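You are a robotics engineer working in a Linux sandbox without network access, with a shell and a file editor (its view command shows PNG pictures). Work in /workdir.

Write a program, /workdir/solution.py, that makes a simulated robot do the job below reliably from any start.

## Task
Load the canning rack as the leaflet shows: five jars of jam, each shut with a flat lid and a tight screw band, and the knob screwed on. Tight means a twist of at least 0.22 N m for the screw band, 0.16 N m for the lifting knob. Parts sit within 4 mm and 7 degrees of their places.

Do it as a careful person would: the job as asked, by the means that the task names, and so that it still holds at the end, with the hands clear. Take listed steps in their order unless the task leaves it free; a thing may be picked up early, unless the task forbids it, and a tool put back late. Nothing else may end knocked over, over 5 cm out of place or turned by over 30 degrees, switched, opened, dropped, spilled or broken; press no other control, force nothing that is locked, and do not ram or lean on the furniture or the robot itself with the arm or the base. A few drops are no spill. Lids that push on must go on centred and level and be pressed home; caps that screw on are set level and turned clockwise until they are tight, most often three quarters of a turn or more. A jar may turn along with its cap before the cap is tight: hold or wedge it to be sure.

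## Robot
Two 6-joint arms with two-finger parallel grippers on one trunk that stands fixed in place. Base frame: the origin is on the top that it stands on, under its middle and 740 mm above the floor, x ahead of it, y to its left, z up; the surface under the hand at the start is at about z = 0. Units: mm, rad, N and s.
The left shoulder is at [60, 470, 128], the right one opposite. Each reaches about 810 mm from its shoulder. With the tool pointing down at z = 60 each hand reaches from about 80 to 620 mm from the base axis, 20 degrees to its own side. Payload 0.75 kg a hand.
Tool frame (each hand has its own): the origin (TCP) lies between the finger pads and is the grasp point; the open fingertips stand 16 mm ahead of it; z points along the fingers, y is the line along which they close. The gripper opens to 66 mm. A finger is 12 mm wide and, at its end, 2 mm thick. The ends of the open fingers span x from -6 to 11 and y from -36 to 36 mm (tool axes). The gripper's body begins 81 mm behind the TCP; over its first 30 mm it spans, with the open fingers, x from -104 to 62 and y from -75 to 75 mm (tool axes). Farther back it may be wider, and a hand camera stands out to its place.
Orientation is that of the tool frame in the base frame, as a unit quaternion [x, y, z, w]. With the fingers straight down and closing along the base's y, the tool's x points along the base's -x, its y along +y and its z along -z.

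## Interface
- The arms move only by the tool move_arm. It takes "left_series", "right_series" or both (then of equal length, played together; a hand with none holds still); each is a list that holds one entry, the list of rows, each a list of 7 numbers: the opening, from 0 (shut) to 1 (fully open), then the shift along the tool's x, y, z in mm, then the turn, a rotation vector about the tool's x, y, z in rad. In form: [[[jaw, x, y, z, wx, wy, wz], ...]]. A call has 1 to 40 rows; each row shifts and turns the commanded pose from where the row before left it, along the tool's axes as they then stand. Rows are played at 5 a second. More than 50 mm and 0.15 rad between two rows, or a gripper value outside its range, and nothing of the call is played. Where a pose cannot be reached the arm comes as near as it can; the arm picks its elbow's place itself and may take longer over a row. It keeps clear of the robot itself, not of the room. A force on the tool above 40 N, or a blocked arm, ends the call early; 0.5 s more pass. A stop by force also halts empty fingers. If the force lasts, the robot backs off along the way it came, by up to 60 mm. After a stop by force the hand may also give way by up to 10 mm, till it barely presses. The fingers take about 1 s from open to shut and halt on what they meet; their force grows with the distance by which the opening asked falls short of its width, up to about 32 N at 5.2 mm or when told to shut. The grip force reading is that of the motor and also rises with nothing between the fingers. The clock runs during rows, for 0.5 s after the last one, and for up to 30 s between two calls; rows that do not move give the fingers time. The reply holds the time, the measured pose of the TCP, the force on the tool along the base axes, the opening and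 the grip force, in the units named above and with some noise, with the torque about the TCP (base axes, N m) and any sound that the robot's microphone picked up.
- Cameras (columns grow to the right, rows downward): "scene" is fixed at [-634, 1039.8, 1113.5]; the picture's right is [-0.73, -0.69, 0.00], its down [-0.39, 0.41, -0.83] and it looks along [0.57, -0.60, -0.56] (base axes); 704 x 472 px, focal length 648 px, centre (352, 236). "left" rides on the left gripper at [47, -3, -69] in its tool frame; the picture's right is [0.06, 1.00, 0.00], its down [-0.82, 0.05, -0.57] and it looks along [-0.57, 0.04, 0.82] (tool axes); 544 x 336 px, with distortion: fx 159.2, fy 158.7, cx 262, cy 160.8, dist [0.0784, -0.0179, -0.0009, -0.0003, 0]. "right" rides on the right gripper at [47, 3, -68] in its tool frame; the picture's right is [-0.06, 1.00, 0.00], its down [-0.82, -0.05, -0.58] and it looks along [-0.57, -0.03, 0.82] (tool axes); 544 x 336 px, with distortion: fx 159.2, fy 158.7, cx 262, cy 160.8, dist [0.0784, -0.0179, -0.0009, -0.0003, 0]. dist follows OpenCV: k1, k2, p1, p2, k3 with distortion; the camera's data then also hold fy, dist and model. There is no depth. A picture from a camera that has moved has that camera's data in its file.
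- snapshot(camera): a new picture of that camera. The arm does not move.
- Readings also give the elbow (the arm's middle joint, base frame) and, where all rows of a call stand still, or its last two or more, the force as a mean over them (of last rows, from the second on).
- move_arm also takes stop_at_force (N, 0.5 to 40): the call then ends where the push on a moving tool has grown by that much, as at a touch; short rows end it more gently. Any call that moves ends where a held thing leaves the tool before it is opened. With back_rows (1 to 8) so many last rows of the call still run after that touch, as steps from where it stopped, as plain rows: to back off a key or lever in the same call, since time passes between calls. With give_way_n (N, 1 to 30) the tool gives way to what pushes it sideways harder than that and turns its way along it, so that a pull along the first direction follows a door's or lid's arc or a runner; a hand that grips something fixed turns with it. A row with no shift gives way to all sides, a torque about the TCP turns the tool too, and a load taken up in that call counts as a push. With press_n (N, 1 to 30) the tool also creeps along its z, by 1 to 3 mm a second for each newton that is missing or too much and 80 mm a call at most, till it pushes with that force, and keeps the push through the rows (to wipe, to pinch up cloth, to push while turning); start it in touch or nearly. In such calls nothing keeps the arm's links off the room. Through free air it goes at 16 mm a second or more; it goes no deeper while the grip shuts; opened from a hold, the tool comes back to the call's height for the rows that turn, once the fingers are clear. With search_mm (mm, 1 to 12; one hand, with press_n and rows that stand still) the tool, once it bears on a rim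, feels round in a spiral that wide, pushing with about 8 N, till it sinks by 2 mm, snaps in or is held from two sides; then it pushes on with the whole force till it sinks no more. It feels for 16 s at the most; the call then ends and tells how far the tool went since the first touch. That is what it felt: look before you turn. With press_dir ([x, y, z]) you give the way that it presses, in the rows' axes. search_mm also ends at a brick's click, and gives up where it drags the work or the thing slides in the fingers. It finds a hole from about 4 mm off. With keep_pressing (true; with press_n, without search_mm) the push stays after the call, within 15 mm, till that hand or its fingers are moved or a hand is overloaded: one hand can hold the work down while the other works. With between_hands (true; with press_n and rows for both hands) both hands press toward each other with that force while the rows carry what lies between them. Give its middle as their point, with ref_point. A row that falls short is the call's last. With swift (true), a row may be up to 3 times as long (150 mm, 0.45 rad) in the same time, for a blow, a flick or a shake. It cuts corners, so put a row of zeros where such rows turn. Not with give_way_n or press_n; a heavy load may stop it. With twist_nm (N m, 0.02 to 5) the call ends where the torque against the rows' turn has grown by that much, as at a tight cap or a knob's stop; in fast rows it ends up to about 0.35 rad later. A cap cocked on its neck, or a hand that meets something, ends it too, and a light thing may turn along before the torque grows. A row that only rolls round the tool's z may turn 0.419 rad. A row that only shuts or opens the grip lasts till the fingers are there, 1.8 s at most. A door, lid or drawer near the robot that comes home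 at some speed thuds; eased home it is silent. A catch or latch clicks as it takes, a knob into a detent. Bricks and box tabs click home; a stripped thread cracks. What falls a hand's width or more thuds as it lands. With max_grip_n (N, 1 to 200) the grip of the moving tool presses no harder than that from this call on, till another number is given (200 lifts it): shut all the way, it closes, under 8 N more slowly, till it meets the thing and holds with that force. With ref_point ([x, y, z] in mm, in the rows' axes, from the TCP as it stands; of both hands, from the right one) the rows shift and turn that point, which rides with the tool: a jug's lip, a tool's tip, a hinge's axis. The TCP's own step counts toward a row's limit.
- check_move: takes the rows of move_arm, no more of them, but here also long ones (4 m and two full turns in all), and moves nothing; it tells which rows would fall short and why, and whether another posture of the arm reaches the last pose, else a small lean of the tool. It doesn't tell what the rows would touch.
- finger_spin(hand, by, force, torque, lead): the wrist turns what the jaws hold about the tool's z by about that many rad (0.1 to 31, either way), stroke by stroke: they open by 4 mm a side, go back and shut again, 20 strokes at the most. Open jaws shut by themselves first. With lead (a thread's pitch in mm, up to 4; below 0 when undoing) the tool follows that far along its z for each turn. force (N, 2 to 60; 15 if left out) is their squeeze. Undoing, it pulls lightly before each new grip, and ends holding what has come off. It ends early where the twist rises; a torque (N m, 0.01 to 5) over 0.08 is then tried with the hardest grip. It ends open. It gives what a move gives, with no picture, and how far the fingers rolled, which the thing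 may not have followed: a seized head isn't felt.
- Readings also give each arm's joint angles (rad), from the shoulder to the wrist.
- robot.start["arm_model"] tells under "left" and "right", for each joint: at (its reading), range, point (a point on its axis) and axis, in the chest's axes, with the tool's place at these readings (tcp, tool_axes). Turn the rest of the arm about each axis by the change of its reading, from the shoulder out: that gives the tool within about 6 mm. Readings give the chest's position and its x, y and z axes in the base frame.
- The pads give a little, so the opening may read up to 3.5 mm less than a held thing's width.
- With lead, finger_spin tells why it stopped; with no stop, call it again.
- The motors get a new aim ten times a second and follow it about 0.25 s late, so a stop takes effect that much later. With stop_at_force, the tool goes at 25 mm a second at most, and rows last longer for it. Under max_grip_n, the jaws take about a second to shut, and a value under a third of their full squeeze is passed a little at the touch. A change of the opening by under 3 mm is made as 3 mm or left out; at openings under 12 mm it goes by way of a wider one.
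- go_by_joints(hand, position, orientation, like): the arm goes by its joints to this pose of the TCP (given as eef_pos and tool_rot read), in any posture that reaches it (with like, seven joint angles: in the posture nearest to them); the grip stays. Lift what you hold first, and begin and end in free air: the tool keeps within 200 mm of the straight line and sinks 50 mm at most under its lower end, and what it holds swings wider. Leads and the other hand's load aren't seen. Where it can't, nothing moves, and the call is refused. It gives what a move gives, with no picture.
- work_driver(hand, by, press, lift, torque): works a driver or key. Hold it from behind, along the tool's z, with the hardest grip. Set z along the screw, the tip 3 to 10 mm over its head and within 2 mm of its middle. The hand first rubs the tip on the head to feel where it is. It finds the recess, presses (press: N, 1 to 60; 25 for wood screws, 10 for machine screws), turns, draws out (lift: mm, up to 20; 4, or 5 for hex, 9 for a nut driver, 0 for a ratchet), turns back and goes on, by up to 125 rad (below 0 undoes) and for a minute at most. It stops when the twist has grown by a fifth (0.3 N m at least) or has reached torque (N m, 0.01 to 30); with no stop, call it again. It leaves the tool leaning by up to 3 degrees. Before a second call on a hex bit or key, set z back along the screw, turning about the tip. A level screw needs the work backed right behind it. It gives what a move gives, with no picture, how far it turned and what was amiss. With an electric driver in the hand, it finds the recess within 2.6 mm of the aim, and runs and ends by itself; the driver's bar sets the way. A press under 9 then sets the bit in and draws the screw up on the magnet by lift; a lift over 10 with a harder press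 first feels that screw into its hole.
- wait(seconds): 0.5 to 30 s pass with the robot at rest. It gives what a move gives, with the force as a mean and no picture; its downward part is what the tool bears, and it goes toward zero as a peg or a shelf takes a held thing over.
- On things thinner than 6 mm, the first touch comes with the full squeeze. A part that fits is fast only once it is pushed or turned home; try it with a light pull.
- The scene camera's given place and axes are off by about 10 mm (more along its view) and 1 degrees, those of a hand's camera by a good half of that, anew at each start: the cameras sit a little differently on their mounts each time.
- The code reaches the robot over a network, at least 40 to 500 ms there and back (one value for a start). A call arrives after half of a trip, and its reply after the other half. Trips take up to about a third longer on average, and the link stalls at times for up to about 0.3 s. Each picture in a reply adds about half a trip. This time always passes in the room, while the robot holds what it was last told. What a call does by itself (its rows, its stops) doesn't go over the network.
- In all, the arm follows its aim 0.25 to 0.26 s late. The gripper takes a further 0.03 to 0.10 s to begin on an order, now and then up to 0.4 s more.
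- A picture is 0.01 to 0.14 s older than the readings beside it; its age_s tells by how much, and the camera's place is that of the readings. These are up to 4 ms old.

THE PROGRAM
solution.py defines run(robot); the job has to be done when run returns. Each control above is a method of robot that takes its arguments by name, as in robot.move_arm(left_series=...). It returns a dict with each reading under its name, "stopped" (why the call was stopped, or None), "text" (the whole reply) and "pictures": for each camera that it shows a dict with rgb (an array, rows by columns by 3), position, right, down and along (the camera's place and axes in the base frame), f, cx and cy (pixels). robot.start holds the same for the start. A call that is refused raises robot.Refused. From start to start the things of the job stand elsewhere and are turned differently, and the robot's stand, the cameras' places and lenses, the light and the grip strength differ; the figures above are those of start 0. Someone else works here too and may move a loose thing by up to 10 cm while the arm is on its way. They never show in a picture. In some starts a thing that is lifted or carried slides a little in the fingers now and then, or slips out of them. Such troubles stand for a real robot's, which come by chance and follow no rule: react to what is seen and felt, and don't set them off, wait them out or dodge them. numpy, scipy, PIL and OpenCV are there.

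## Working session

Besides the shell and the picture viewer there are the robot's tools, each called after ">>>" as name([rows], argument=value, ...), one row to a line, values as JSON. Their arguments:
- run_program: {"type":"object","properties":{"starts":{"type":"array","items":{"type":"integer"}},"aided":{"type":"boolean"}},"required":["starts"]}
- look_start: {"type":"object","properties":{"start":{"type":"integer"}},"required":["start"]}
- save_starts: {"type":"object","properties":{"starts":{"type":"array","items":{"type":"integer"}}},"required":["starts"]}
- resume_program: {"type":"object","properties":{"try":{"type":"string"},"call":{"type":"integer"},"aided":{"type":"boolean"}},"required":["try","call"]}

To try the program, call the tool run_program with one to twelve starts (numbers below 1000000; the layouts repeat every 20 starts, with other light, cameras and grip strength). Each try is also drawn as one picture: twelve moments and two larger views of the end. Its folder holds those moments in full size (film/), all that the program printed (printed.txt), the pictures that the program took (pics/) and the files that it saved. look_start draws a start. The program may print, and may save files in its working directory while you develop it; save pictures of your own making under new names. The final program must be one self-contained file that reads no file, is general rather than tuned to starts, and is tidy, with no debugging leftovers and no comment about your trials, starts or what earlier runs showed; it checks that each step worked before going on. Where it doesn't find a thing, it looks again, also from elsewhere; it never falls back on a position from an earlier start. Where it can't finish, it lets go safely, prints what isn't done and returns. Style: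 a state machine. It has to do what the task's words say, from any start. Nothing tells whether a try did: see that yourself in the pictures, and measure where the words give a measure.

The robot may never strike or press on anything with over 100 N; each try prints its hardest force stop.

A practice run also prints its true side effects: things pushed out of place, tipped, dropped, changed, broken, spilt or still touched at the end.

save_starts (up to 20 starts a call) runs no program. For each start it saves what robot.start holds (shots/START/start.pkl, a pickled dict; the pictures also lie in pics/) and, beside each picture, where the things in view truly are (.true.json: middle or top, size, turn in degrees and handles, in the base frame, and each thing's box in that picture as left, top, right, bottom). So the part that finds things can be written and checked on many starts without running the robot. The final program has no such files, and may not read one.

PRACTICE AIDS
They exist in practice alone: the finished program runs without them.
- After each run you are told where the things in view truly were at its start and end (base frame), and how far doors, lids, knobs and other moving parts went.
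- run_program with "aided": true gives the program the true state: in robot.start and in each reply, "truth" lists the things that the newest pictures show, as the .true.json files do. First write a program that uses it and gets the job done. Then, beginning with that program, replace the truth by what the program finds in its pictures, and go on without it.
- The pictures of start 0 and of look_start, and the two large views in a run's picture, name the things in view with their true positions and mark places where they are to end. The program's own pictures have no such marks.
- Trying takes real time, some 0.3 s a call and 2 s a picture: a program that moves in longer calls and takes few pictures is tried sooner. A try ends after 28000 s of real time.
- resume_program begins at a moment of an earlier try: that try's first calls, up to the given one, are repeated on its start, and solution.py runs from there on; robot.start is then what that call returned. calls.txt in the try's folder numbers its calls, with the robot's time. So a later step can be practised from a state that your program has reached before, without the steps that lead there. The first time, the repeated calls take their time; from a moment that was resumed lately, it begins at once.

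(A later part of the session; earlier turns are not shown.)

>>> run_program(starts=[1001,1005,62,63,67,71,74], aided=true)

```text
start 1001: the program ran to its end; ended at 305 s after 160 calls; force stops 0; side effects: jam knob is still touched; picture: runs/017_start1001/film.png
truly, at the start (base frame, mm): canning rack middle [343.0, -54.0, 50.0], turned -94.0 degrees; canning jar middle [219.0, -230.0, 41.0], turned 155.0 degrees; flat lid middle [228.0, 123.0, 19.0], turned 87.0 degrees; canning jar middle [322.0, -238.0, 41.0], turned 88.0 degrees; flat lid middle [312.0, 118.0, 19.0], turned 87.0 degrees; canning jar middle [440.0, -255.0, 41.0], turned 109.0 degrees; flat lid middle [395.0, 113.0, 19.0], turned 87.0 degrees; canning jar middle [233.0, -320.0, 41.0], turned 88.0 degrees; flat lid middle [233.0, 204.0, 19.0], turned 87.0 degrees; canning jar middle [322.0, -345.0, 41.0], turned -18.0 degrees; flat lid middle [317.0, 199.0, 19.0], turned 87.0 degrees; screw band middle [238.0, 286.0, 16.0], turned 87.0 degrees; screw band middle [314.0, 291.0, 16.0], turned 86.0 degrees; screw band middle [414.0, 212.0, 16.0], turned -145.0 degrees; screw band middle [231.0, 390.0, 16.0], turned 62.0 degrees; screw band middle [418.0, 355.0, 16.0], turned 3.0 degrees
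truly, at the end (base frame, mm): canning rack middle [204.0, -38.0, 84.0], turned -115.0 degrees; canning jar middle [219.0, -230.0, 41.0], turned 155.0 degrees; flat lid middle [228.0, 123.0, 19.0], turned 87.0 degrees; canning jar middle [322.0, -238.0, 41.0], turned 88.0 degrees; flat lid middle [312.0, 118.0, 19.0], turned 87.0 degrees; canning jar middle [440.0, -255.0, 41.0], turned 109.0 degrees; flat lid middle [395.0, 113.0, 19.0], turned 87.0 degrees; canning jar middle [233.0, -320.0, 41.0], turned 88.0 degrees; flat lid middle [233.0, 204.0, 19.0], turned 87.0 degrees; canning jar middle [322.0, -345.0, 41.0], turned -18.0 degrees; flat lid middle [317.0, 199.0, 19.0], turned 87.0 degrees; screw band middle [238.0, 286.0, 16.0], turned 87.0 degrees; screw band middle [314.0, 291.0, 16.0], turned 86.0 degrees; screw band middle [414.0, 212.0, 16.0], turned -145.0 degrees; screw band middle [231.0, 390.0, 16.0], turned 62.0 degrees; screw band middle [418.0, 355.0, 16.0], turned 3.0 degrees
[-2.18 -2.3  -7.09] 0.055 30.6 rack [205.0, -37.0, 50.0] y-115 t0 None
turn 11.0 [-2.7  -1.65 -7.49] 0.073 30.6 rack [205.0, -37.0, 50.0] y-115 t0 None
turn 11.5 [-3.19 -0.5  -8.17] 0.057 30.6 rack [205.0, -37.0, 50.0] y-115 t0 None
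turn 12.0 [-2.95  0.31 -8.33] 0.047 30.6 rack [205.0, -37.0, 50.0] y-115 t0 None
turn 12.5 [-2.34  0.55 -8.38] 0.045 30.6 rack [205.0, -38.0, 50.0] y-115 t0 None
turn 13.0 [-1.67  0.53 -8.74] 0.065 30.6 rack [204.0, -38.0, 50.0] y-115 t0 None
open rack [204.0, -38.0, 50.0] y-115 t0
turn 13.5 [ 0.36 -0.47 -7.87] 0.065 30.6 rack [204.0, -38.0, 50.0] y-115 t0 None
turn 14.0 [ 0.33 -1.48 -8.21] 0.049 30.6 rack [204.0, -38.0, 50.0] y-115 t0 None
turn 14.5 [-0.08 -2.21 -8.37] 0.099 30.6 rack [204.0, -38.0, 50.0] y-115 t0 None
turn 15.0 [-0.54 -2.56 -8.65] 0.059 30.6 rack [204.0, -38.0, 50.0] y-115 t0 None
turn 15.5 [-1.79 -2.29 -9.05] 0.046 30.6 rack [204.0, -38.0, 50.0] y-115 t0 None
turn 16.0 [-2.35 -1.91 -9.54] 0.051 30.6 rack [204.0, -38.0, 50.0] y-115 t0 None
turn 16.5 [ -2.67  -1.22 -10.  ] 0.018 30.6 rack [204.0, -38.0, 50.0] y-115 t0 None
turn 17.0 [ -2.93  -0.53 -10.13] 0.023 30.6 rack [204.0, -38.0, 50.0] y-115 t0 None
turn 17.5 [ -2.68   0.32 -10.42] -0.027 30.6 rack [204.0, -38.0, 50.0] y-115 t0 None
turn 18.0 [ -1.96   0.71 -10.76] 0.031 30.6 rack [204.0, -38.0, 50.0] y-115 t0 None
open rack [204.0, -38.0, 50.0] y-115 t0
turn 18.5 [ -1.22  -1.62 -11.94] -0.019 30.6 rack [205.0, -38.0, 50.0] y-115 t0 None
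turn 19.0 [ -1.1   -1.46 -12.23] 0.031 30.6 rack [205.0, -38.0, 50.0] y-115 t0 None
turn 19.5 [ -1.14  -1.29 -12.37] 0.045 30.6 rack [205.0, -38.0, 50.0] y-115 t0 None
turn 20.0 [ -1.12  -1.29 -12.54] 0.012 30.6 rack [205.0, -38.0, 50.0] y-115 t0 None
turn 20.5 [ -1.1   -1.44 -12.8 ] 0.067 30.6 rack [205.0, -38.0, 50.0] y-115 t0 None
turn 21.0 [ -1.09  -1.46 -13.37] 0.053 30.6 rack [205.0, -38.0, 50.0] y-115 t0 None
turn 21.5 [ -0.97  -1.27 -13.79] 0.068 30.6 rack [205.0, -38.0, 50.0] y-115 t0 None
turn 22.0 [ -0.86  -1.75 -14.54] 0.066 30.1 rack [205.0, -38.0, 50.0] y-115 t0 None
turn 22.5 [ -1.    -1.93 -14.74] 0.025 30.1 rack [205.0, -38.0, 50.0] y-115 t0 None
turn 23.0 [ -1.23  -1.96 -14.92] 0.008 30.1 rack [205.0, -38.0, 50.0] y-115 t0 None
turn 23.5 [ -1.42  -2.11 -15.81] 0.044 29.6 rack [204.0, -38.0, 50.0] y-115 t0 None
open rack [204.0, -38.0, 50.0] y-115 t0
rack [204.0, -38.0, 84.0] y-115 t1
.
.
.
.
.
.
.
.
.
.
.
.
.
.
.
.
.
.
.
.
.
.
.
.
.
.
.
.
.
.
.
.
.
.
.
.
.
.
.
.
.
.
.
.
.
.
.
.
.
.
.
.
.
.
.
.
.
.
.
.

start 1005: the program ran to its end; ended at 290 s after 170 calls; force stops 0; side effects: jam knob is still touched; picture: runs/017_start1005/film.png
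truly, at the start (base frame, mm): canning rack middle [366.0, -64.0, 50.0], turned -92.0 degrees; canning jar middle [255.0, -227.0, 41.0], turned 39.0 degrees; flat lid middle [291.0, 107.0, 19.0], turned 90.0 degrees; canning jar middle [365.0, -247.0, 41.0], turned 93.0 degrees; flat lid middle [375.0, 107.0, 19.0], turned 90.0 degrees; canning jar middle [477.0, -254.0, 41.0], turned 134.0 degrees; flat lid middle [459.0, 107.0, 19.0], turned 90.0 degrees; canning jar middle [228.0, -376.0, 37.0], turned -144.0 degrees; flat lid middle [291.0, 189.0, 19.0], turned 90.0 degrees; canning jar middle [357.0, -361.0, 41.0], turned -107.0 degrees; flat lid middle [375.0, 189.0, 19.0], turned 90.0 degrees; screw band middle [275.0, 284.0, 16.0], turned -150.0 degrees; screw band middle [375.0, 271.0, 16.0], turned 90.0 degrees; screw band middle [473.0, 205.0, 16.0], turned 57.0 degrees; screw band middle [513.0, 314.0, 13.0], turned 52.0 degrees; screw band middle [380.0, 384.0, 16.0], turned -97.0 degrees
truly, at the end (base frame, mm): canning rack middle [212.0, -35.0, 84.0], turned -115.0 degrees; canning jar middle [255.0, -227.0, 41.0], turned 39.0 degrees; flat lid middle [291.0, 107.0, 19.0], turned 90.0 degrees; canning jar middle [365.0, -247.0, 41.0], turned 93.0 degrees; flat lid middle [375.0, 107.0, 19.0], turned 90.0 degrees; canning jar middle [477.0, -254.0, 41.0], turned 134.0 degrees; flat lid middle [459.0, 107.0, 19.0], turned 90.0 degrees; canning jar middle [228.0, -376.0, 37.0], turned -144.0 degrees; flat lid middle [291.0, 189.0, 19.0], turned 90.0 degrees; canning jar middle [357.0, -361.0, 41.0], turned -107.0 degrees; flat lid middle [375.0, 189.0, 19.0], turned 90.0 degrees; screw band middle [275.0, 284.0, 16.0], turned -150.0 degrees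; screw band middle [375.0, 271.0, 16.0], turned 90.0 degrees; screw band middle [473.0, 205.0, 16.0], turned 57.0 degrees; screw band middle [513.0, 314.0, 13.0], turned 52.0 degrees; screw band middle [380.0, 384.0, 16.0], turned -97.0 degrees
 [212.0, -32.0, 50.0] y-115 t0 None
turn 10.5 [-0.44 -0.04 -2.07] 0.067 30.0 rack [212.0, -32.0, 50.0] y-115 t0 None
turn 11.0 [-0.61  0.2  -2.23] 0.096 30.0 rack [212.0, -32.0, 50.0] y-115 t0 None
turn 11.5 [-0.81  0.25 -2.33] 0.071 30.0 rack [212.0, -32.0, 50.0] y-115 t0 None
turn 12.0 [-0.82  0.31 -2.39] 0.072 30.0 rack [212.0, -32.0, 50.0] y-115 t0 None
turn 12.5 [-0.74  0.36 -2.37] 0.033 30.0 rack [212.0, -32.0, 50.0] y-115 t0 None
turn 13.0 [-0.55  0.65 -2.61] 0.033 30.0 rack [212.0, -32.0, 50.0] y-115 t0 None
open rack [212.0, -33.0, 50.0] y-115 t0
turn 13.5 [-0.28 -0.09 -1.73] 0.069 29.8 rack [212.0, -33.0, 50.0] y-115 t0 None
turn 14.0 [-0.39 -0.47 -1.76] 0.059 29.8 rack [212.0, -33.0, 50.0] y-115 t0 None
turn 14.5 [-0.49 -0.4  -1.99] 0.078 29.8 rack [212.0, -33.0, 50.0] y-115 t0 None
turn 15.0 [-0.74 -0.61 -2.13] 0.082 29.8 rack [212.0, -33.0, 50.0] y-115 t0 None
turn 15.5 [-0.93 -0.62 -2.28] 0.092 29.8 rack [212.0, -33.0, 50.0] y-115 t0 None
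turn 16.0 [-1.06 -0.68 -2.21] 0.052 29.8 rack [212.0, -33.0, 50.0] y-115 t0 None
turn 16.5 [-1.22 -0.46 -2.37] 0.062 29.8 rack [212.0, -33.0, 50.0] y-115 t0 None
turn 17.0 [-1.29 -0.   -2.38] 0.009 29.8 rack [212.0, -33.0, 50.0] y-115 t0 None
turn 17.5 [-1.27  0.1  -2.7 ] 0.028 29.8 rack [212.0, -33.0, 50.0] y-115 t0 None
turn 18.0 [-1.05  0.38 -2.85] 0.021 29.8 rack [212.0, -33.0, 50.0] y-115 t0 None
turn 18.5 [-0.78  0.42 -2.96] 0.052 30.0 rack [212.0, -33.0, 50.0] y-115 t0 None
open rack [212.0, -33.0, 50.0] y-115 t0
turn 19.0 [-0.04 -1.57 -2.93] 0.085 29.8 rack [212.0, -34.0, 50.0] y-115 t0 None
turn 19.5 [-0.26 -1.93 -3.2 ] 0.079 30.0 rack [212.0, -34.0, 50.0] y-115 t0 None
turn 20.0 [-0.51 -2.19 -3.45] 0.027 30.0 rack [212.0, -34.0, 50.0] y-115 t0 None
turn 20.5 [-0.89 -2.36 -3.58] -0.006 30.0 rack [212.0, -34.0, 50.0] y-115 t0 None
turn 21.0 [-1.41 -2.38 -3.7 ] 0.014 30.0 rack [212.0, -34.0, 50.0] y-115 t0 None
turn 21.5 [-1.79 -2.01 -3.64] 0.075 30.0 rack [212.0, -34.0, 50.0] y-115 t0 None
turn 22.0 [-1.74 -1.59 -3.84] 0.020 30.0 rack [212.0, -34.0, 50.0] y-115 t0 None
turn 22.5 [-1.81 -1.03 -3.75] 0.019 30.0 rack [212.0, -34.0, 50.0] y-115 t0 None
turn 23.0 [-1.64 -0.72 -3.82] 0.083 30.0 rack [212.0, -34.0, 50.0] y-115 t0 None
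turn 23.5 [-1.1  -0.72 -3.92] 0.061 30.0 rack [212.0, -34.0, 50.0] y-115 t0 None
open rack [212.0, -35.0, 50.0] y-115 t0
rack [212.0, -35.0, 84.0] y-115 t1
.
.
.
.
.
.
.
.
.
.
.
.
.
.
.
.
.
.
.
.
.
.
.
.
.
.
.
.
.
.
.
.
.
.
.
.
.
.
.
.
.
.
.
.
.
.
.
.
.
.
.
.
.
.
.
.
.
.
.
.

start 62: the program ran to its end; ended at 1248 s after 845 calls; force stops 0; side effects: jam knob is still touched; picture: runs/017_start62/film.png
truly, at the start (base frame, mm): canning rack middle [361.0, -67.0, 50.0], turned -87.0 degrees; canning jar middle [254.0, -260.0, 41.0], turned 153.0 degrees; flat lid middle [301.0, 101.0, 19.0], turned 93.0 degrees; canning jar middle [367.0, -250.0, 41.0], turned 95.0 degrees; flat lid middle [385.0, 105.0, 19.0], turned 93.0 degrees; canning jar middle [484.0, -291.0, 41.0], turned 39.0 degrees; flat lid middle [469.0, 109.0, 19.0], turned 93.0 degrees; canning jar middle [290.0, -344.0, 41.0], turned 95.0 degrees; flat lid middle [297.0, 183.0, 19.0], turned 93.0 degrees; canning jar middle [400.0, -388.0, 39.0], turned 57.0 degrees; flat lid middle [381.0, 187.0, 19.0], turned 93.0 degrees; screw band middle [293.0, 265.0, 16.0], turned 93.0 degrees; screw band middle [377.0, 269.0, 16.0], turned 93.0 degrees; screw band middle [493.0, 255.0, 16.0], turned -99.0 degrees; screw band middle [290.0, 347.0, 16.0], turned 93.0 degrees; screw band middle [374.0, 351.0, 16.0], turned 93.0 degrees
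truly, at the end (base frame, mm): canning rack middle [199.0, -36.0, 74.0], turned -113.0 degrees; canning jar middle [244.0, 15.0, 61.0], turned 43.0 degrees; flat lid middle [263.0, -63.0, 96.0], turned -38.0 degrees; canning jar middle [164.0, 22.0, 61.0], turned 46.0 degrees; flat lid middle [132.0, -50.0, 97.0], turned -76.0 degrees; canning jar middle [132.0, -52.0, 64.0], turned -50.0 degrees; flat lid middle [164.0, 23.0, 95.0], turned -58.0 degrees; canning jar middle [263.0, -64.0, 63.0], turned 46.0 degrees; canning jar middle [193.0, -105.0, 65.0], turned -4.0 degrees; flat lid middle [245.0, 15.0, 94.0], turned 53.0 degrees; screw band middle [245.0, 16.0, 91.0], turned -172.0 degrees; screw band middle [193.0, -104.0, 95.0], turned -132.0 degrees; screw band middle [263.0, -63.0, 93.0], turned -52.0 degrees; screw band middle [164.0, 23.0, 92.0], turned -165.0 degrees; screw band middle [132.0, -51.0, 94.0], turned -172.0 degrees; lifting knob middle [199.0, -35.0, 131.0], turned -97.0 degrees
-1.84 -6.57] 0.050 30.4 rack [200.0, -32.0, 50.0] y-113 t0 None
turn 11.0 [-1.58 -1.61 -7.19] 0.069 30.6 rack [200.0, -32.0, 50.0] y-113 t0 None
turn 11.5 [-1.62 -1.29 -7.59] 0.062 30.4 rack [200.0, -32.0, 50.0] y-113 t0 None
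turn 12.0 [-1.41 -0.93 -7.74] 0.052 30.4 rack [200.0, -32.0, 50.0] y-113 t0 None
turn 12.5 [-1.3  -0.61 -8.06] 0.067 30.4 rack [200.0, -32.0, 50.0] y-113 t0 None
turn 13.0 [-1.25 -0.81 -8.73] 0.083 30.6 rack [200.0, -32.0, 50.0] y-113 t0 None
open rack [200.0, -32.0, 50.0] y-113 t0
turn 13.5 [ 0.09 -0.8  -9.48] 0.079 30.6 rack [200.0, -32.0, 50.0] y-113 t0 None
turn 14.0 [ 0.36 -1.41 -9.66] 0.059 30.6 rack [200.0, -32.0, 50.0] y-113 t0 None
turn 14.5 [ 0.21 -2.12 -9.9 ] 0.053 30.6 rack [200.0, -32.0, 50.0] y-113 t0 None
turn 15.0 [ -0.55  -2.44 -10.56] 0.080 30.6 rack [200.0, -32.0, 50.0] y-113 t0 None
turn 15.5 [ -1.23  -2.15 -11.19] 0.040 30.6 rack [200.0, -32.0, 50.0] y-113 t0 None
turn 16.0 [ -1.27  -1.74 -12.43] 0.041 30.6 rack [201.0, -32.0, 50.0] y-113 t0 None
turn 16.5 [ -1.28  -1.67 -12.91] 0.027 30.6 rack [201.0, -32.0, 50.0] y-113 t0 None
turn 17.0 [ -1.25  -1.36 -13.13] 0.051 30.6 rack [201.0, -32.0, 50.0] y-113 t0 None
turn 17.5 [ -1.26  -1.31 -13.3 ] 0.048 30.3 rack [201.0, -32.0, 50.0] y-113 t0 None
turn 18.0 [ -1.31  -1.39 -13.75] 0.065 30.4 rack [201.0, -32.0, 50.0] y-113 t0 None
turn 18.5 [ -0.93  -1.09 -14.5 ] 0.064 30.4 rack [201.0, -32.0, 50.0] y-113 t0 None
open rack [201.0, -32.0, 50.0] y-113 t0
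turn 19.0 [ -0.02  -1.55 -14.97] 0.072 30.0 rack [201.0, -32.0, 50.0] y-113 t0 None
turn 19.5 [ -0.25  -2.33 -15.48] 0.080 30.2 rack [201.0, -32.0, 50.0] y-113 t0 None
turn 20.0 [ -0.72  -2.39 -16.11] 0.086 30.2 rack [201.0, -31.0, 50.0] y-113 t0 None
turn 20.5 [ -0.79  -2.07 -17.62] 0.091 29.6 rack [201.0, -31.0, 50.0] y-113 t0 None
turn 21.0 [ -0.88  -2.02 -18.56] 0.081 29.2 rack [201.0, -31.0, 50.0] y-113 t0 None
turn 21.5 [ -0.8   -2.09 -19.5 ] 0.041 29.0 rack [201.0, -31.0, 50.0] y-113 t0 None
turn 22.0 [ -0.83  -2.22 -19.94] 0.067 28.7 rack [201.0, -31.0, 50.0] y-113 t0 None
turn 22.5 [ -0.85  -2.22 -20.23] 0.067 28.7 rack [201.0, -31.0, 50.0] y-113 t0 None
turn 23.0 [ -1.06  -2.16 -20.72] 0.090 28.6 rack [201.0, -31.0, 50.0] y-113 t0 None
turn 23.5 [ -1.11  -1.82 -21.54] 0.083 28.5 rack [201.0, -31.0, 50.0] y-113 t0 None
open rack [201.0, -31.0, 50.0] y-113 t0
rack [199.0, -36.0, 74.0] y-113 t2
.
.
.
.
.
.
.
.
.
.
.
.
.
.
.
.
.
.
.
.
.
.
.
.
.
.
.
.
.
.
.
.
.
.
.
.
.
.
.
.
.
.
.
.
.
.
.
.
.
.
.
.
.
.
.
.
.
.
.
.

start 63: the program ran to its end; ended at 1169 s after 787 calls; force stops 0; side effects: jam knob is still touched; picture: runs/017_start63/film.png
truly, at the start (base frame, mm): canning rack middle [371.0, -35.0, 50.0], turned -93.0 degrees; canning jar middle [286.0, -203.0, 41.0], turned 88.0 degrees; flat lid middle [297.0, 154.0, 19.0], turned 87.0 degrees; canning jar middle [372.0, -206.0, 41.0], turned 88.0 degrees; flat lid middle [381.0, 149.0, 19.0], turned 87.0 degrees; canning jar middle [458.0, -209.0, 41.0], turned 88.0 degrees; flat lid middle [465.0, 145.0, 19.0], turned 87.0 degrees; canning jar middle [260.0, -317.0, 41.0], turned 20.0 degrees; flat lid middle [301.0, 235.0, 19.0], turned 87.0 degrees; canning jar middle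 [381.0, -333.0, 41.0], turned 56.0 degrees; flat lid middle [385.0, 231.0, 19.0], turned 87.0 degrees; screw band middle [305.0, 317.0, 16.0], turned 87.0 degrees; screw band middle [389.0, 313.0, 16.0], turned 87.0 degrees; screw band middle [510.0, 274.0, 16.0], turned -118.0 degrees; screw band middle [310.0, 399.0, 16.0], turned 87.0 degrees; screw band middle [396.0, 439.0, 14.0], turned 66.0 degrees
truly, at the end (base frame, mm): canning rack middle [212.0, -34.0, 78.0], turned -114.0 degrees; canning jar middle [259.0, 16.0, 66.0], turned -12.0 degrees; flat lid middle [277.0, -62.0, 99.0], turned -56.0 degrees; canning jar middle [178.0, 25.0, 67.0], turned -88.0 degrees; flat lid middle [144.0, -47.0, 100.0], turned -66.0 degrees; canning jar middle [144.0, -48.0, 67.0], turned -42.0 degrees; flat lid middle [260.0, 16.0, 99.0], turned -36.0 degrees; canning jar middle [277.0, -61.0, 66.0], turned -38.0 degrees; canning jar middle [207.0, -102.0, 67.0], turned -20.0 degrees; flat lid middle [178.0, 24.0, 100.0], turned -70.0 degrees; screw band middle [207.0, -102.0, 97.0], turned 176.0 degrees; screw band middle [277.0, -61.0, 97.0], turned 173.0 degrees; screw band middle [178.0, 25.0, 97.0], turned 1.0 degrees; screw band middle [144.0, -47.0, 97.0], turned 160.0 degrees; screw band middle [259.0, 16.0, 97.0], turned 153.0 degrees; lifting knob middle [212.0, -34.0, 135.0], turned -137.0 degrees
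213.0, -31.0, 50.0] y-113 t0 None
turn 10.5 [-1.41 -2.82 -5.03] 0.060 30.5 rack [213.0, -31.0, 50.0] y-113 t0 None
turn 11.0 [-2.17 -2.14 -5.18] 0.048 30.5 rack [213.0, -31.0, 50.0] y-113 t0 None
turn 11.5 [-2.47 -1.13 -5.54] 0.037 30.5 rack [213.0, -31.0, 50.0] y-113 t0 None
turn 12.0 [-2.66 -0.28 -5.38] 0.052 30.5 rack [213.0, -31.0, 50.0] y-113 t0 None
turn 12.5 [-1.96  0.57 -5.37] 0.025 30.5 rack [213.0, -31.0, 50.0] y-113 t0 None
turn 13.0 [-1.19  1.14 -5.62] 0.053 30.5 rack [213.0, -31.0, 50.0] y-113 t0 None
open rack [213.0, -31.0, 50.0] y-113 t0
turn 13.5 [ 0.53 -0.83 -4.88] 0.074 30.2 rack [213.0, -31.0, 50.0] y-113 t0 None
turn 14.0 [ 0.42 -1.28 -5.  ] 0.051 30.2 rack [213.0, -31.0, 50.0] y-113 t0 None
turn 14.5 [ 0.25 -1.71 -5.17] 0.042 30.2 rack [213.0, -31.0, 50.0] y-113 t0 None
turn 15.0 [-0.35 -2.03 -5.4 ] 0.052 30.2 rack [213.0, -31.0, 50.0] y-113 t0 None
turn 15.5 [-0.91 -2.07 -5.5 ] 0.093 30.2 rack [213.0, -31.0, 50.0] y-113 t0 None
turn 16.0 [-1.43 -1.87 -5.55] 0.088 30.2 rack [213.0, -31.0, 50.0] y-113 t0 None
turn 16.5 [-1.68 -1.35 -5.79] 0.005 30.2 rack [213.0, -31.0, 50.0] y-113 t0 None
turn 17.0 [-1.95 -0.99 -5.64] 0.089 30.2 rack [213.0, -31.0, 50.0] y-113 t0 None
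turn 17.5 [-1.64 -0.41 -5.85] 0.025 30.2 rack [213.0, -31.0, 50.0] y-113 t0 None
turn 18.0 [-1.25  0.03 -6.2 ] 0.037 30.2 rack [213.0, -31.0, 50.0] y-113 t0 None
open rack [213.0, -31.0, 50.0] y-113 t0
turn 18.5 [ 0.09 -0.72 -8.44] 0.020 30.5 rack [213.0, -31.0, 50.0] y-113 t0 None
turn 19.0 [ 0.16 -1.06 -8.69] -0.009 30.5 rack [213.0, -31.0, 50.0] y-113 t0 None
turn 19.5 [ 0.11 -1.49 -8.9 ] 0.082 30.5 rack [213.0, -31.0, 50.0] y-113 t0 None
turn 20.0 [-0.23 -1.72 -8.99] 0.043 30.5 rack [213.0, -31.0, 50.0] y-113 t0 None
turn 20.5 [-0.6  -1.73 -8.9 ] 0.121 30.5 rack [213.0, -31.0, 50.0] y-113 t0 None
turn 21.0 [-1.06 -1.56 -9.15] -0.007 30.5 rack [213.0, -31.0, 50.0] y-113 t0 None
turn 21.5 [-1.19 -1.22 -9.28] 0.034 30.5 rack [213.0, -31.0, 50.0] y-113 t0 None
turn 22.0 [-1.3  -0.93 -9.48] 0.028 30.5 rack [213.0, -31.0, 50.0] y-113 t0 None
turn 22.5 [-1.19 -0.63 -9.65] 0.057 30.5 rack [213.0, -31.0, 50.0] y-113 t0 None
turn 23.0 [-0.98 -0.38 -9.74] 0.048 30.5 rack [213.0, -31.0, 50.0] y-113 t0 None
turn 23.5 [-0.72 -0.12 -9.82] -0.001 30.5 rack [213.0, -31.0, 50.0] y-113 t0 None
open rack [213.0, -31.0, 50.0] y-113 t0
rack [212.0, -34.0, 78.0] y-114 t0
.
.
.
.
.
.
.
.
.
.
.
.
.
.
.
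.
.
.
.
.
.
.
.
.
.
.
.
.
.
.
.
.
.
.
.
.
.
.
.
.
.
.
.
.
.
.
.
.
.
.
.
.
.
.
.
.
.
.
.
.

start 67: the program ran to its end; ended at 459 s after 289 calls; force stops 0; side effects: none; picture: runs/017_start67/film.png
truly, at the start (base frame, mm): canning rack middle [325.0, -65.0, 50.0], turned -90.0 degrees; canning jar middle [233.0, -224.0, 41.0], turned 124.0 degrees; flat lid middle [238.0, 107.0, 19.0], turned 88.0 degrees; canning jar middle [335.0, -242.0, 41.0], turned 92.0 degrees; flat lid middle [322.0, 104.0, 19.0], turned 88.0 degrees; canning jar middle [446.0, -219.0, 41.0], turned 176.0 degrees; flat lid middle [406.0, 100.0, 19.0], turned 88.0 degrees; canning jar middle [199.0, -365.0, 38.0], turned -142.0 degrees; flat lid middle [242.0, 189.0, 19.0], turned 88.0 degrees; canning jar middle [384.0, -366.0, 41.0], turned 69.0 degrees; flat lid middle [326.0, 186.0, 19.0], turned 88.0 degrees; screw band middle [245.0, 271.0, 16.0], turned 88.0 degrees; screw band middle [329.0, 268.0, 16.0], turned 88.0 degrees; screw band middle [413.0, 279.0, 16.0], turned -151.0 degrees; screw band middle [218.0, 394.0, 12.0], turned -47.0 degrees; screw band middle [337.0, 390.0, 15.0], turned 128.0 degrees
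truly, at the end (base frame, mm): canning rack middle [211.0, -41.0, 50.0], turned -113.0 degrees; canning jar middle [258.0, 11.0, 39.0], turned 135.0 degrees; flat lid middle [238.0, 107.0, 19.0], turned 88.0 degrees; canning jar middle [177.0, 19.0, 39.0], turned -172.0 degrees; flat lid middle [322.0, 104.0, 19.0], turned 88.0 degrees; canning jar middle [275.0, -67.0, 39.0], turned -132.0 degrees; flat lid middle [406.0, 100.0, 19.0], turned 88.0 degrees; canning jar middle [197.0, -367.0, 38.0], turned -143.0 degrees; canning jar middle [144.0, -57.0, 39.0], turned 118.0 degrees; flat lid middle [326.0, 186.0, 19.0], turned 88.0 degrees; screw band middle [245.0, 271.0, 16.0], turned 88.0 degrees; screw band middle [329.0, 268.0, 16.0], turned 88.0 degrees; screw band middle [413.0, 279.0, 16.0], turned -151.0 degrees; screw band middle [218.0, 394.0, 12.0], turned -47.0 degrees; screw band middle [337.0, 390.0, 15.0], turned 128.0 degrees; lifting knob middle [460.0, -287.0, 21.0], turned -179.0 degrees
0.4
      inch [-5.87 -0.76 13.19]
      inch [-5.86 -0.29 13.28]
      inch [-6.19 -0.31 14.54]
      inch [-6.51 -0.38 15.65]
    at [-7.02 -0.42 17.58] [-0.01  0.01  0.  ]
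pick: the right fingers shut to 48 mm on a thing of 55 mm
    TROUBLE
[203] recover jar 4 t=311
[207] plan jar 4 t=316
[207] find jar 4 t=316
    guess [ 185.72 -367.07   72.21] [-0.24 -0.03  0.97] 0.4 2.2865406580858707
[211] pick jar 4 t=329
    near [ 184.6 -367.    69.6] [-0.24 -0.02  0.97] 1.00 0.98 0.4
      inch [-3.81  0.05 13.16]
      inch [-4.36  0.01 15.04]
      inch [-4.87 -0.1  16.09]
      inch [-5.3  -0.12 17.18]
    at [-5.76 -0.28 19.  ] [-0.   -0.    0.01]
pick: the right fingers shut to 48 mm on a thing of 55 mm
    TROUBLE
[221] recover jar 4 t=342
[225] plan jar 4 t=347
[225] find jar 4 t=347
    guess [ 185.54 -368.15   71.98] [-0.23 -0.03  0.97] 0.4 2.282077990157146
[229] pick jar 4 t=360
    near [ 184.3 -368.    69.8] [-0.23 -0.02  0.97] 0.98 0.98 0.4
      inch [-6.97 -0.   14.07]
      inch [-6.81  0.2  13.07]
      inch [-7.12  0.18 14.33]
      inch [-7.28  0.14 15.54]
    at [-7.75  0.15 17.5 ] [-0.01  0.02  0.  ]
pick: the right fingers shut to 48 mm on a thing of 55 mm
    TROUBLE
[240] recover jar 4 t=373
[244] plan jar 4 t=379
[244] find jar 4 t=379
    guess [ 185.13 -368.71   72.38] [-0.24 -0.04  0.97] 0.4 2.280961421127033
[248] pick jar 4 t=392
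    near [ 183.8 -368.8   69.5] [-0.23 -0.02  0.97] 0.99 0.98 0.4
pick: the right arm stopped on its way: it fell short
    TROUBLE
[253] recover jar 4 t=398
[257] plan jar 4 t=403
[257] find jar 4 t=403
    guess [ 185.03 -368.84   71.3 ] [-0.23 -0.03  0.97] 0.4 2.2807496535209326
[261] pick jar 4 t=416
    near [ 183.9 -368.9   69.6] [-0.23 -0.01  0.97] 0.99 0.97 0.4
      inch [-3.83  1.81 17.34]
      inch [-4.28  1.76 18.81]
pick: the right arm stopped on its way: it fell short
    TROUBLE
[268] recover jar 4 t=424
[272] plan jar 4 t=430
[272] find jar 4 t=430
    guess [ 185.24 -368.97   71.43] [-0.23 -0.03  0.97] 0.4 2.27927755236169
[276] pick jar 4 t=443
    near [ 183.8 -368.7   69.5] [-0.23 -0.02  0.97] 0.98 0.98 0.4
      inch [-6.88 -1.69 15.83]
      inch [-7.28 -1.68 17.81]
      inch [-6.87 -1.53 18.35]
pick: the right arm stopped on its way: it fell short
    TROUBLE
[285] recover jar 4 t=453
[289] plan jar 4 t=458
[289] give_up jar 4 t=458
[289] end [1, 1, 1, 1, 0] 0
.
.
.
.
.
.
.
.
.
.
.
.
.
.
.
.
.
.
.
.
.
.
.
.
.
.
.
.
.
.
.
.
.
.
.
.
.
.
.
.
.
.
.
.
.
.
.
.
.
.
.
.
.
.
.
.
.
.
.
.

start 71: the program ran to its end; ended at 1157 s after 804 calls; force stops 0; side effects: jam knob is still touched; picture: runs/017_start71/film.png
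truly, at the start (base frame, mm): canning rack middle [256.0, -8.0, 50.0], turned -176.0 degrees; canning jar middle [224.0, -229.0, 41.0], turned 98.0 degrees; flat lid middle [241.0, 157.0, 19.0], turned 90.0 degrees; canning jar middle [309.0, -216.0, 41.0], turned 98.0 degrees; flat lid middle [325.0, 157.0, 19.0], turned 90.0 degrees; canning jar middle [415.0, -242.0, 41.0], turned 44.0 degrees; flat lid middle [409.0, 157.0, 19.0], turned 90.0 degrees; canning jar middle [203.0, -331.0, 41.0], turned 158.0 degrees; flat lid middle [241.0, 239.0, 19.0], turned 90.0 degrees; canning jar middle [333.0, -353.0, 39.0], turned -73.0 degrees; flat lid middle [325.0, 239.0, 19.0], turned 90.0 degrees; screw band middle [241.0, 321.0, 16.0], turned 90.0 degrees; screw band middle [325.0, 321.0, 16.0], turned 90.0 degrees; screw band middle [429.0, 357.0, 16.0], turned -105.0 degrees; screw band middle [241.0, 403.0, 16.0], turned 90.0 degrees; screw band middle [325.0, 403.0, 16.0], turned 90.0 degrees
truly, at the end (base frame, mm): canning rack middle [215.0, -37.0, 77.0], turned 174.0 degrees; canning jar middle [263.0, 13.0, 65.0], turned -9.0 degrees; flat lid middle [148.0, -50.0, 99.0], turned -61.0 degrees; canning jar middle [181.0, 21.0, 65.0], turned 56.0 degrees; canning jar middle [279.0, -65.0, 66.0], turned -38.0 degrees; flat lid middle [180.0, 22.0, 98.0], turned -73.0 degrees; canning jar middle [209.0, -105.0, 67.0], turned 6.0 degrees; flat lid middle [262.0, 14.0, 98.0], turned -65.0 degrees; canning jar middle [148.0, -50.0, 66.0], turned -172.0 degrees; flat lid middle [278.0, -64.0, 100.0], turned -68.0 degrees; screw band middle [209.0, -104.0, 97.0], turned -178.0 degrees; screw band middle [279.0, -64.0, 97.0], turned -162.0 degrees; screw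 band middle [262.0, 14.0, 95.0], turned 16.0 degrees; screw band middle [148.0, -50.0, 96.0], turned 167.0 degrees; screw band middle [180.0, 22.0, 95.0], turned 176.0 degrees; lifting knob middle [215.0, -36.0, 134.0], turned 55.0 degrees
1.21  0.74 -1.48] 0.008 30.1 rack [215.0, -32.0, 50.0] y174 t0 None
turn 10.5 [-0.69  0.54 -1.9 ] 0.028 30.1 rack [215.0, -32.0, 50.0] y174 t0 None
turn 11.0 [-0.49  0.26 -2.22] 0.069 30.1 rack [215.0, -32.0, 50.0] y174 t0 None
turn 11.5 [-0.52 -0.17 -2.5 ] 0.052 30.1 rack [215.0, -32.0, 50.0] y174 t0 None
turn 12.0 [-0.52 -0.38 -2.39] 0.068 30.2 rack [215.0, -32.0, 50.0] y174 t0 None
turn 12.5 [-0.7  -0.55 -2.39] 0.060 30.2 rack [215.0, -32.0, 50.0] y174 t0 None
turn 13.0 [-0.85 -0.55 -2.66] 0.084 30.2 rack [215.0, -32.0, 50.0] y174 t0 None
open rack [215.0, -32.0, 50.0] y174 t0
turn 13.5 [-0.73 -0.1  -3.17] 0.082 30.2 rack [215.0, -32.0, 50.0] y174 t0 None
turn 14.0 [-0.84 -0.28 -3.27] 0.053 30.4 rack [215.0, -32.0, 50.0] y174 t0 None
turn 14.5 [-0.84 -0.31 -3.43] 0.057 30.4 rack [215.0, -32.0, 50.0] y174 t0 None
turn 15.0 [-0.89 -0.33 -3.61] 0.107 30.4 rack [215.0, -32.0, 50.0] y174 t0 None
turn 15.5 [-1.04 -0.5  -3.93] 0.029 30.6 rack [215.0, -32.0, 50.0] y174 t0 None
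turn 16.0 [-1.19 -0.35 -4.5 ] 0.090 30.6 rack [215.0, -32.0, 50.0] y174 t0 None
turn 16.5 [-1.33 -0.31 -4.74] 0.077 30.6 rack [215.0, -32.0, 50.0] y174 t0 None
turn 17.0 [-1.22 -0.17 -4.85] 0.091 30.6 rack [215.0, -32.0, 50.0] y174 t0 None
turn 17.5 [-0.99  0.   -4.8 ] 0.049 30.6 rack [215.0, -32.0, 50.0] y174 t0 None
turn 18.0 [-0.99  0.03 -4.96] 0.087 30.6 rack [215.0, -32.0, 50.0] y174 t0 None
turn 18.5 [-0.83  0.07 -5.46] 0.062 30.6 rack [215.0, -32.0, 50.0] y174 t0 None
open rack [215.0, -32.0, 50.0] y174 t0
turn 19.0 [-0.27 -0.57 -5.96] 0.026 30.4 rack [215.0, -32.0, 50.0] y174 t0 None
turn 19.5 [-0.57 -0.79 -6.04] 0.043 30.4 rack [215.0, -32.0, 50.0] y174 t0 None
turn 20.0 [-0.71 -0.81 -6.14] 0.111 30.6 rack [215.0, -32.0, 50.0] y174 t0 None
turn 20.5 [-0.91 -0.93 -6.52] 0.027 30.6 rack [215.0, -32.0, 50.0] y174 t0 None
turn 21.0 [-1.26 -0.98 -6.71] 0.069 30.6 rack [215.0, -32.0, 50.0] y174 t0 None
turn 21.5 [-1.32 -0.74 -7.24] 0.059 30.4 rack [215.0, -32.0, 50.0] y174 t0 None
turn 22.0 [-1.82 -0.51 -7.34] 0.055 30.4 rack [215.0, -32.0, 50.0] y174 t0 None
turn 22.5 [-1.74 -0.2  -7.41] 0.097 30.4 rack [215.0, -32.0, 50.0] y174 t0 None
turn 23.0 [-1.57  0.05 -7.58] 0.064 30.4 rack [215.0, -33.0, 50.0] y174 t0 None
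turn 23.5 [-1.19  0.24 -7.9 ] 0.058 30.6 rack [215.0, -33.0, 50.0] y174 t0 None
open rack [215.0, -33.0, 50.0] y174 t0
rack [215.0, -37.0, 77.0] y174 t1
.
.
.
.
.
.
.
.
.
.
.
.
.
.
.
.
.
.
.
.
.
.
.
.
.
.
.
.
.
.
.
.
.
.
.
.
.
.
.
.
.
.
.
.
.
.
.
.
.
.
.
.
.
.
.
.
.
.
.
.

start 74: the program ran to its end; ended at 1212 s after 819 calls; force stops 0; side effects: jam knob is still touched; picture: runs/017_start74/film.png
truly, at the start (base frame, mm): canning rack middle [261.0, -72.0, 50.0], turned -97.0 degrees; canning jar middle [116.0, -250.0, 37.0], turned 138.0 degrees; flat lid middle [200.0, 102.0, 19.0], turned 89.0 degrees; canning jar middle [262.0, -251.0, 41.0], turned 90.0 degrees; flat lid middle [284.0, 99.0, 19.0], turned 89.0 degrees; canning jar middle [348.0, -251.0, 41.0], turned 90.0 degrees; flat lid middle [368.0, 97.0, 19.0], turned 89.0 degrees; canning jar middle [177.0, -338.0, 41.0], turned 90.0 degrees; flat lid middle [202.0, 183.0, 19.0], turned 89.0 degrees; canning jar middle [263.0, -337.0, 41.0], turned 90.0 degrees; flat lid middle [286.0, 181.0, 19.0], turned 89.0 degrees; screw band middle [205.0, 255.0, 16.0], turned -85.0 degrees; screw band middle [288.0, 263.0, 16.0], turned 89.0 degrees; screw band middle [395.0, 278.0, 16.0], turned 82.0 degrees; screw band middle [206.0, 347.0, 16.0], turned 89.0 degrees; screw band middle [362.0, 386.0, 14.0], turned -45.0 degrees
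truly, at the end (base frame, mm): canning rack middle [199.0, -58.0, 71.0], turned -113.0 degrees; canning jar middle [131.0, -73.0, 58.0], turned -15.0 degrees; flat lid middle [192.0, -125.0, 93.0], turned -29.0 degrees; canning jar middle [246.0, -4.0, 60.0], turned -6.0 degrees; flat lid middle [262.0, -85.0, 94.0], turned -55.0 degrees; canning jar middle [165.0, 0.0, 58.0], turned 45.0 degrees; flat lid middle [164.0, 0.0, 91.0], turned -69.0 degrees; canning jar middle [263.0, -86.0, 61.0], turned 38.0 degrees; flat lid middle [130.0, -72.0, 91.0], turned -50.0 degrees; canning jar middle [193.0, -125.0, 60.0], turned -7.0 degrees; flat lid middle [245.0, -4.0, 93.0], turned -72.0 degrees; screw band middle [192.0, -125.0, 91.0], turned 53.0 degrees; screw band middle [262.0, -86.0, 91.0], turned -168.0 degrees; screw band middle [130.0, -73.0, 89.0], turned 178.0 degrees; screw band middle [245.0, -4.0, 90.0], turned -173.0 degrees; screw band middle [164.0, 1.0, 88.0], turned 63.0 degrees
1.0, 50.0] y-113 t0 None
turn 10.5 [-0.87 -1.8  -4.49] 0.057 30.4 rack [201.0, -51.0, 50.0] y-113 t0 None
turn 11.0 [-1.1  -1.73 -4.77] 0.065 30.4 rack [201.0, -51.0, 50.0] y-113 t0 None
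turn 11.5 [-1.14 -1.7  -5.19] 0.071 30.4 rack [201.0, -51.0, 50.0] y-113 t0 None
turn 12.0 [-1.24 -1.69 -5.25] 0.071 30.4 rack [201.0, -51.0, 50.0] y-113 t0 None
turn 12.5 [-1.02 -1.61 -5.41] 0.062 30.4 rack [201.0, -51.0, 50.0] y-113 t0 None
turn 13.0 [-1.14 -1.85 -5.78] 0.050 30.4 rack [201.0, -51.0, 50.0] y-113 t0 None
open rack [201.0, -52.0, 50.0] y-113 t0
turn 13.5 [ 1.54 -1.28 -6.06] 0.024 30.4 rack [201.0, -51.0, 50.0] y-113 t0 None
turn 14.0 [ 1.64 -2.41 -6.21] 0.075 30.4 rack [201.0, -51.0, 50.0] y-113 t0 None
turn 14.5 [ 0.89 -3.28 -6.39] 0.043 30.4 rack [201.0, -51.0, 50.0] y-113 t0 None
turn 15.0 [-0.09 -3.88 -6.79] 0.000 30.4 rack [201.0, -51.0, 50.0] y-113 t0 None
turn 15.5 [-1.35 -3.93 -7.03] 0.023 30.4 rack [201.0, -51.0, 50.0] y-113 t0 None
turn 16.0 [-2.57 -3.31 -7.63] 0.019 30.4 rack [201.0, -51.0, 50.0] y-113 t0 None
turn 16.5 [-3.34 -2.3  -7.51] 0.032 30.4 rack [201.0, -51.0, 50.0] y-113 t0 None
turn 17.0 [-3.46 -1.01 -7.84] 0.067 30.4 rack [201.0, -51.0, 50.0] y-113 t0 None
turn 17.5 [-2.88  0.   -7.84] 0.045 30.4 rack [201.0, -51.0, 50.0] y-113 t0 None
turn 18.0 [-1.87  0.54 -8.02] 0.016 30.4 rack [201.0, -52.0, 50.0] y-113 t0 None
turn 18.5 [-0.77  0.48 -8.28] 0.058 30.4 rack [200.0, -52.0, 50.0] y-113 t0 None
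open rack [200.0, -52.0, 50.0] y-113 t0
turn 19.0 [ 1.66 -1.98 -8.57] 0.050 30.4 rack [200.0, -52.0, 50.0] y-113 t0 None
turn 19.5 [ 1.17 -3.06 -8.63] 0.065 30.4 rack [200.0, -52.0, 50.0] y-113 t0 None
turn 20.0 [ 0.28 -3.9  -9.09] 0.045 30.4 rack [200.0, -52.0, 50.0] y-113 t0 None
turn 20.5 [-0.82 -4.23 -9.55] 0.037 30.4 rack [201.0, -52.0, 50.0] y-113 t0 None
turn 21.0 [-1.9  -3.78 -9.54] 0.036 30.4 rack [201.0, -52.0, 50.0] y-113 t0 None
turn 21.5 [-2.99 -3.04 -9.75] 0.080 30.4 rack [201.0, -52.0, 50.0] y-113 t0 None
turn 22.0 [ -3.02  -1.74 -10.25] 0.052 30.4 rack [201.0, -52.0, 50.0] y-113 t0 None
turn 22.5 [ -3.13  -0.63 -10.11] 0.043 30.4 rack [201.0, -52.0, 50.0] y-113 t0 None
turn 23.0 [ -2.49  -0.17 -10.15] 0.009 30.4 rack [200.0, -52.0, 50.0] y-113 t0 None
turn 23.5 [ -1.42   0.02 -10.49] 0.010 30.4 rack [200.0, -52.0, 50.0] y-113 t0 None
open rack [200.0, -52.0, 50.0] y-113 t0
rack [199.0, -58.0, 71.0] y-113 t1
.
.
.
.
.
.
.
.
.
.
.
.
.
.
.
.
.
.
.
.
.
.
.
.
.
.
.
.
.
.
.
.
.
.
.
.
.
.
.
.
.
.
.
.
.
.
.
.
.
.
.
.
.
.
.
.
.
.
.
.
```

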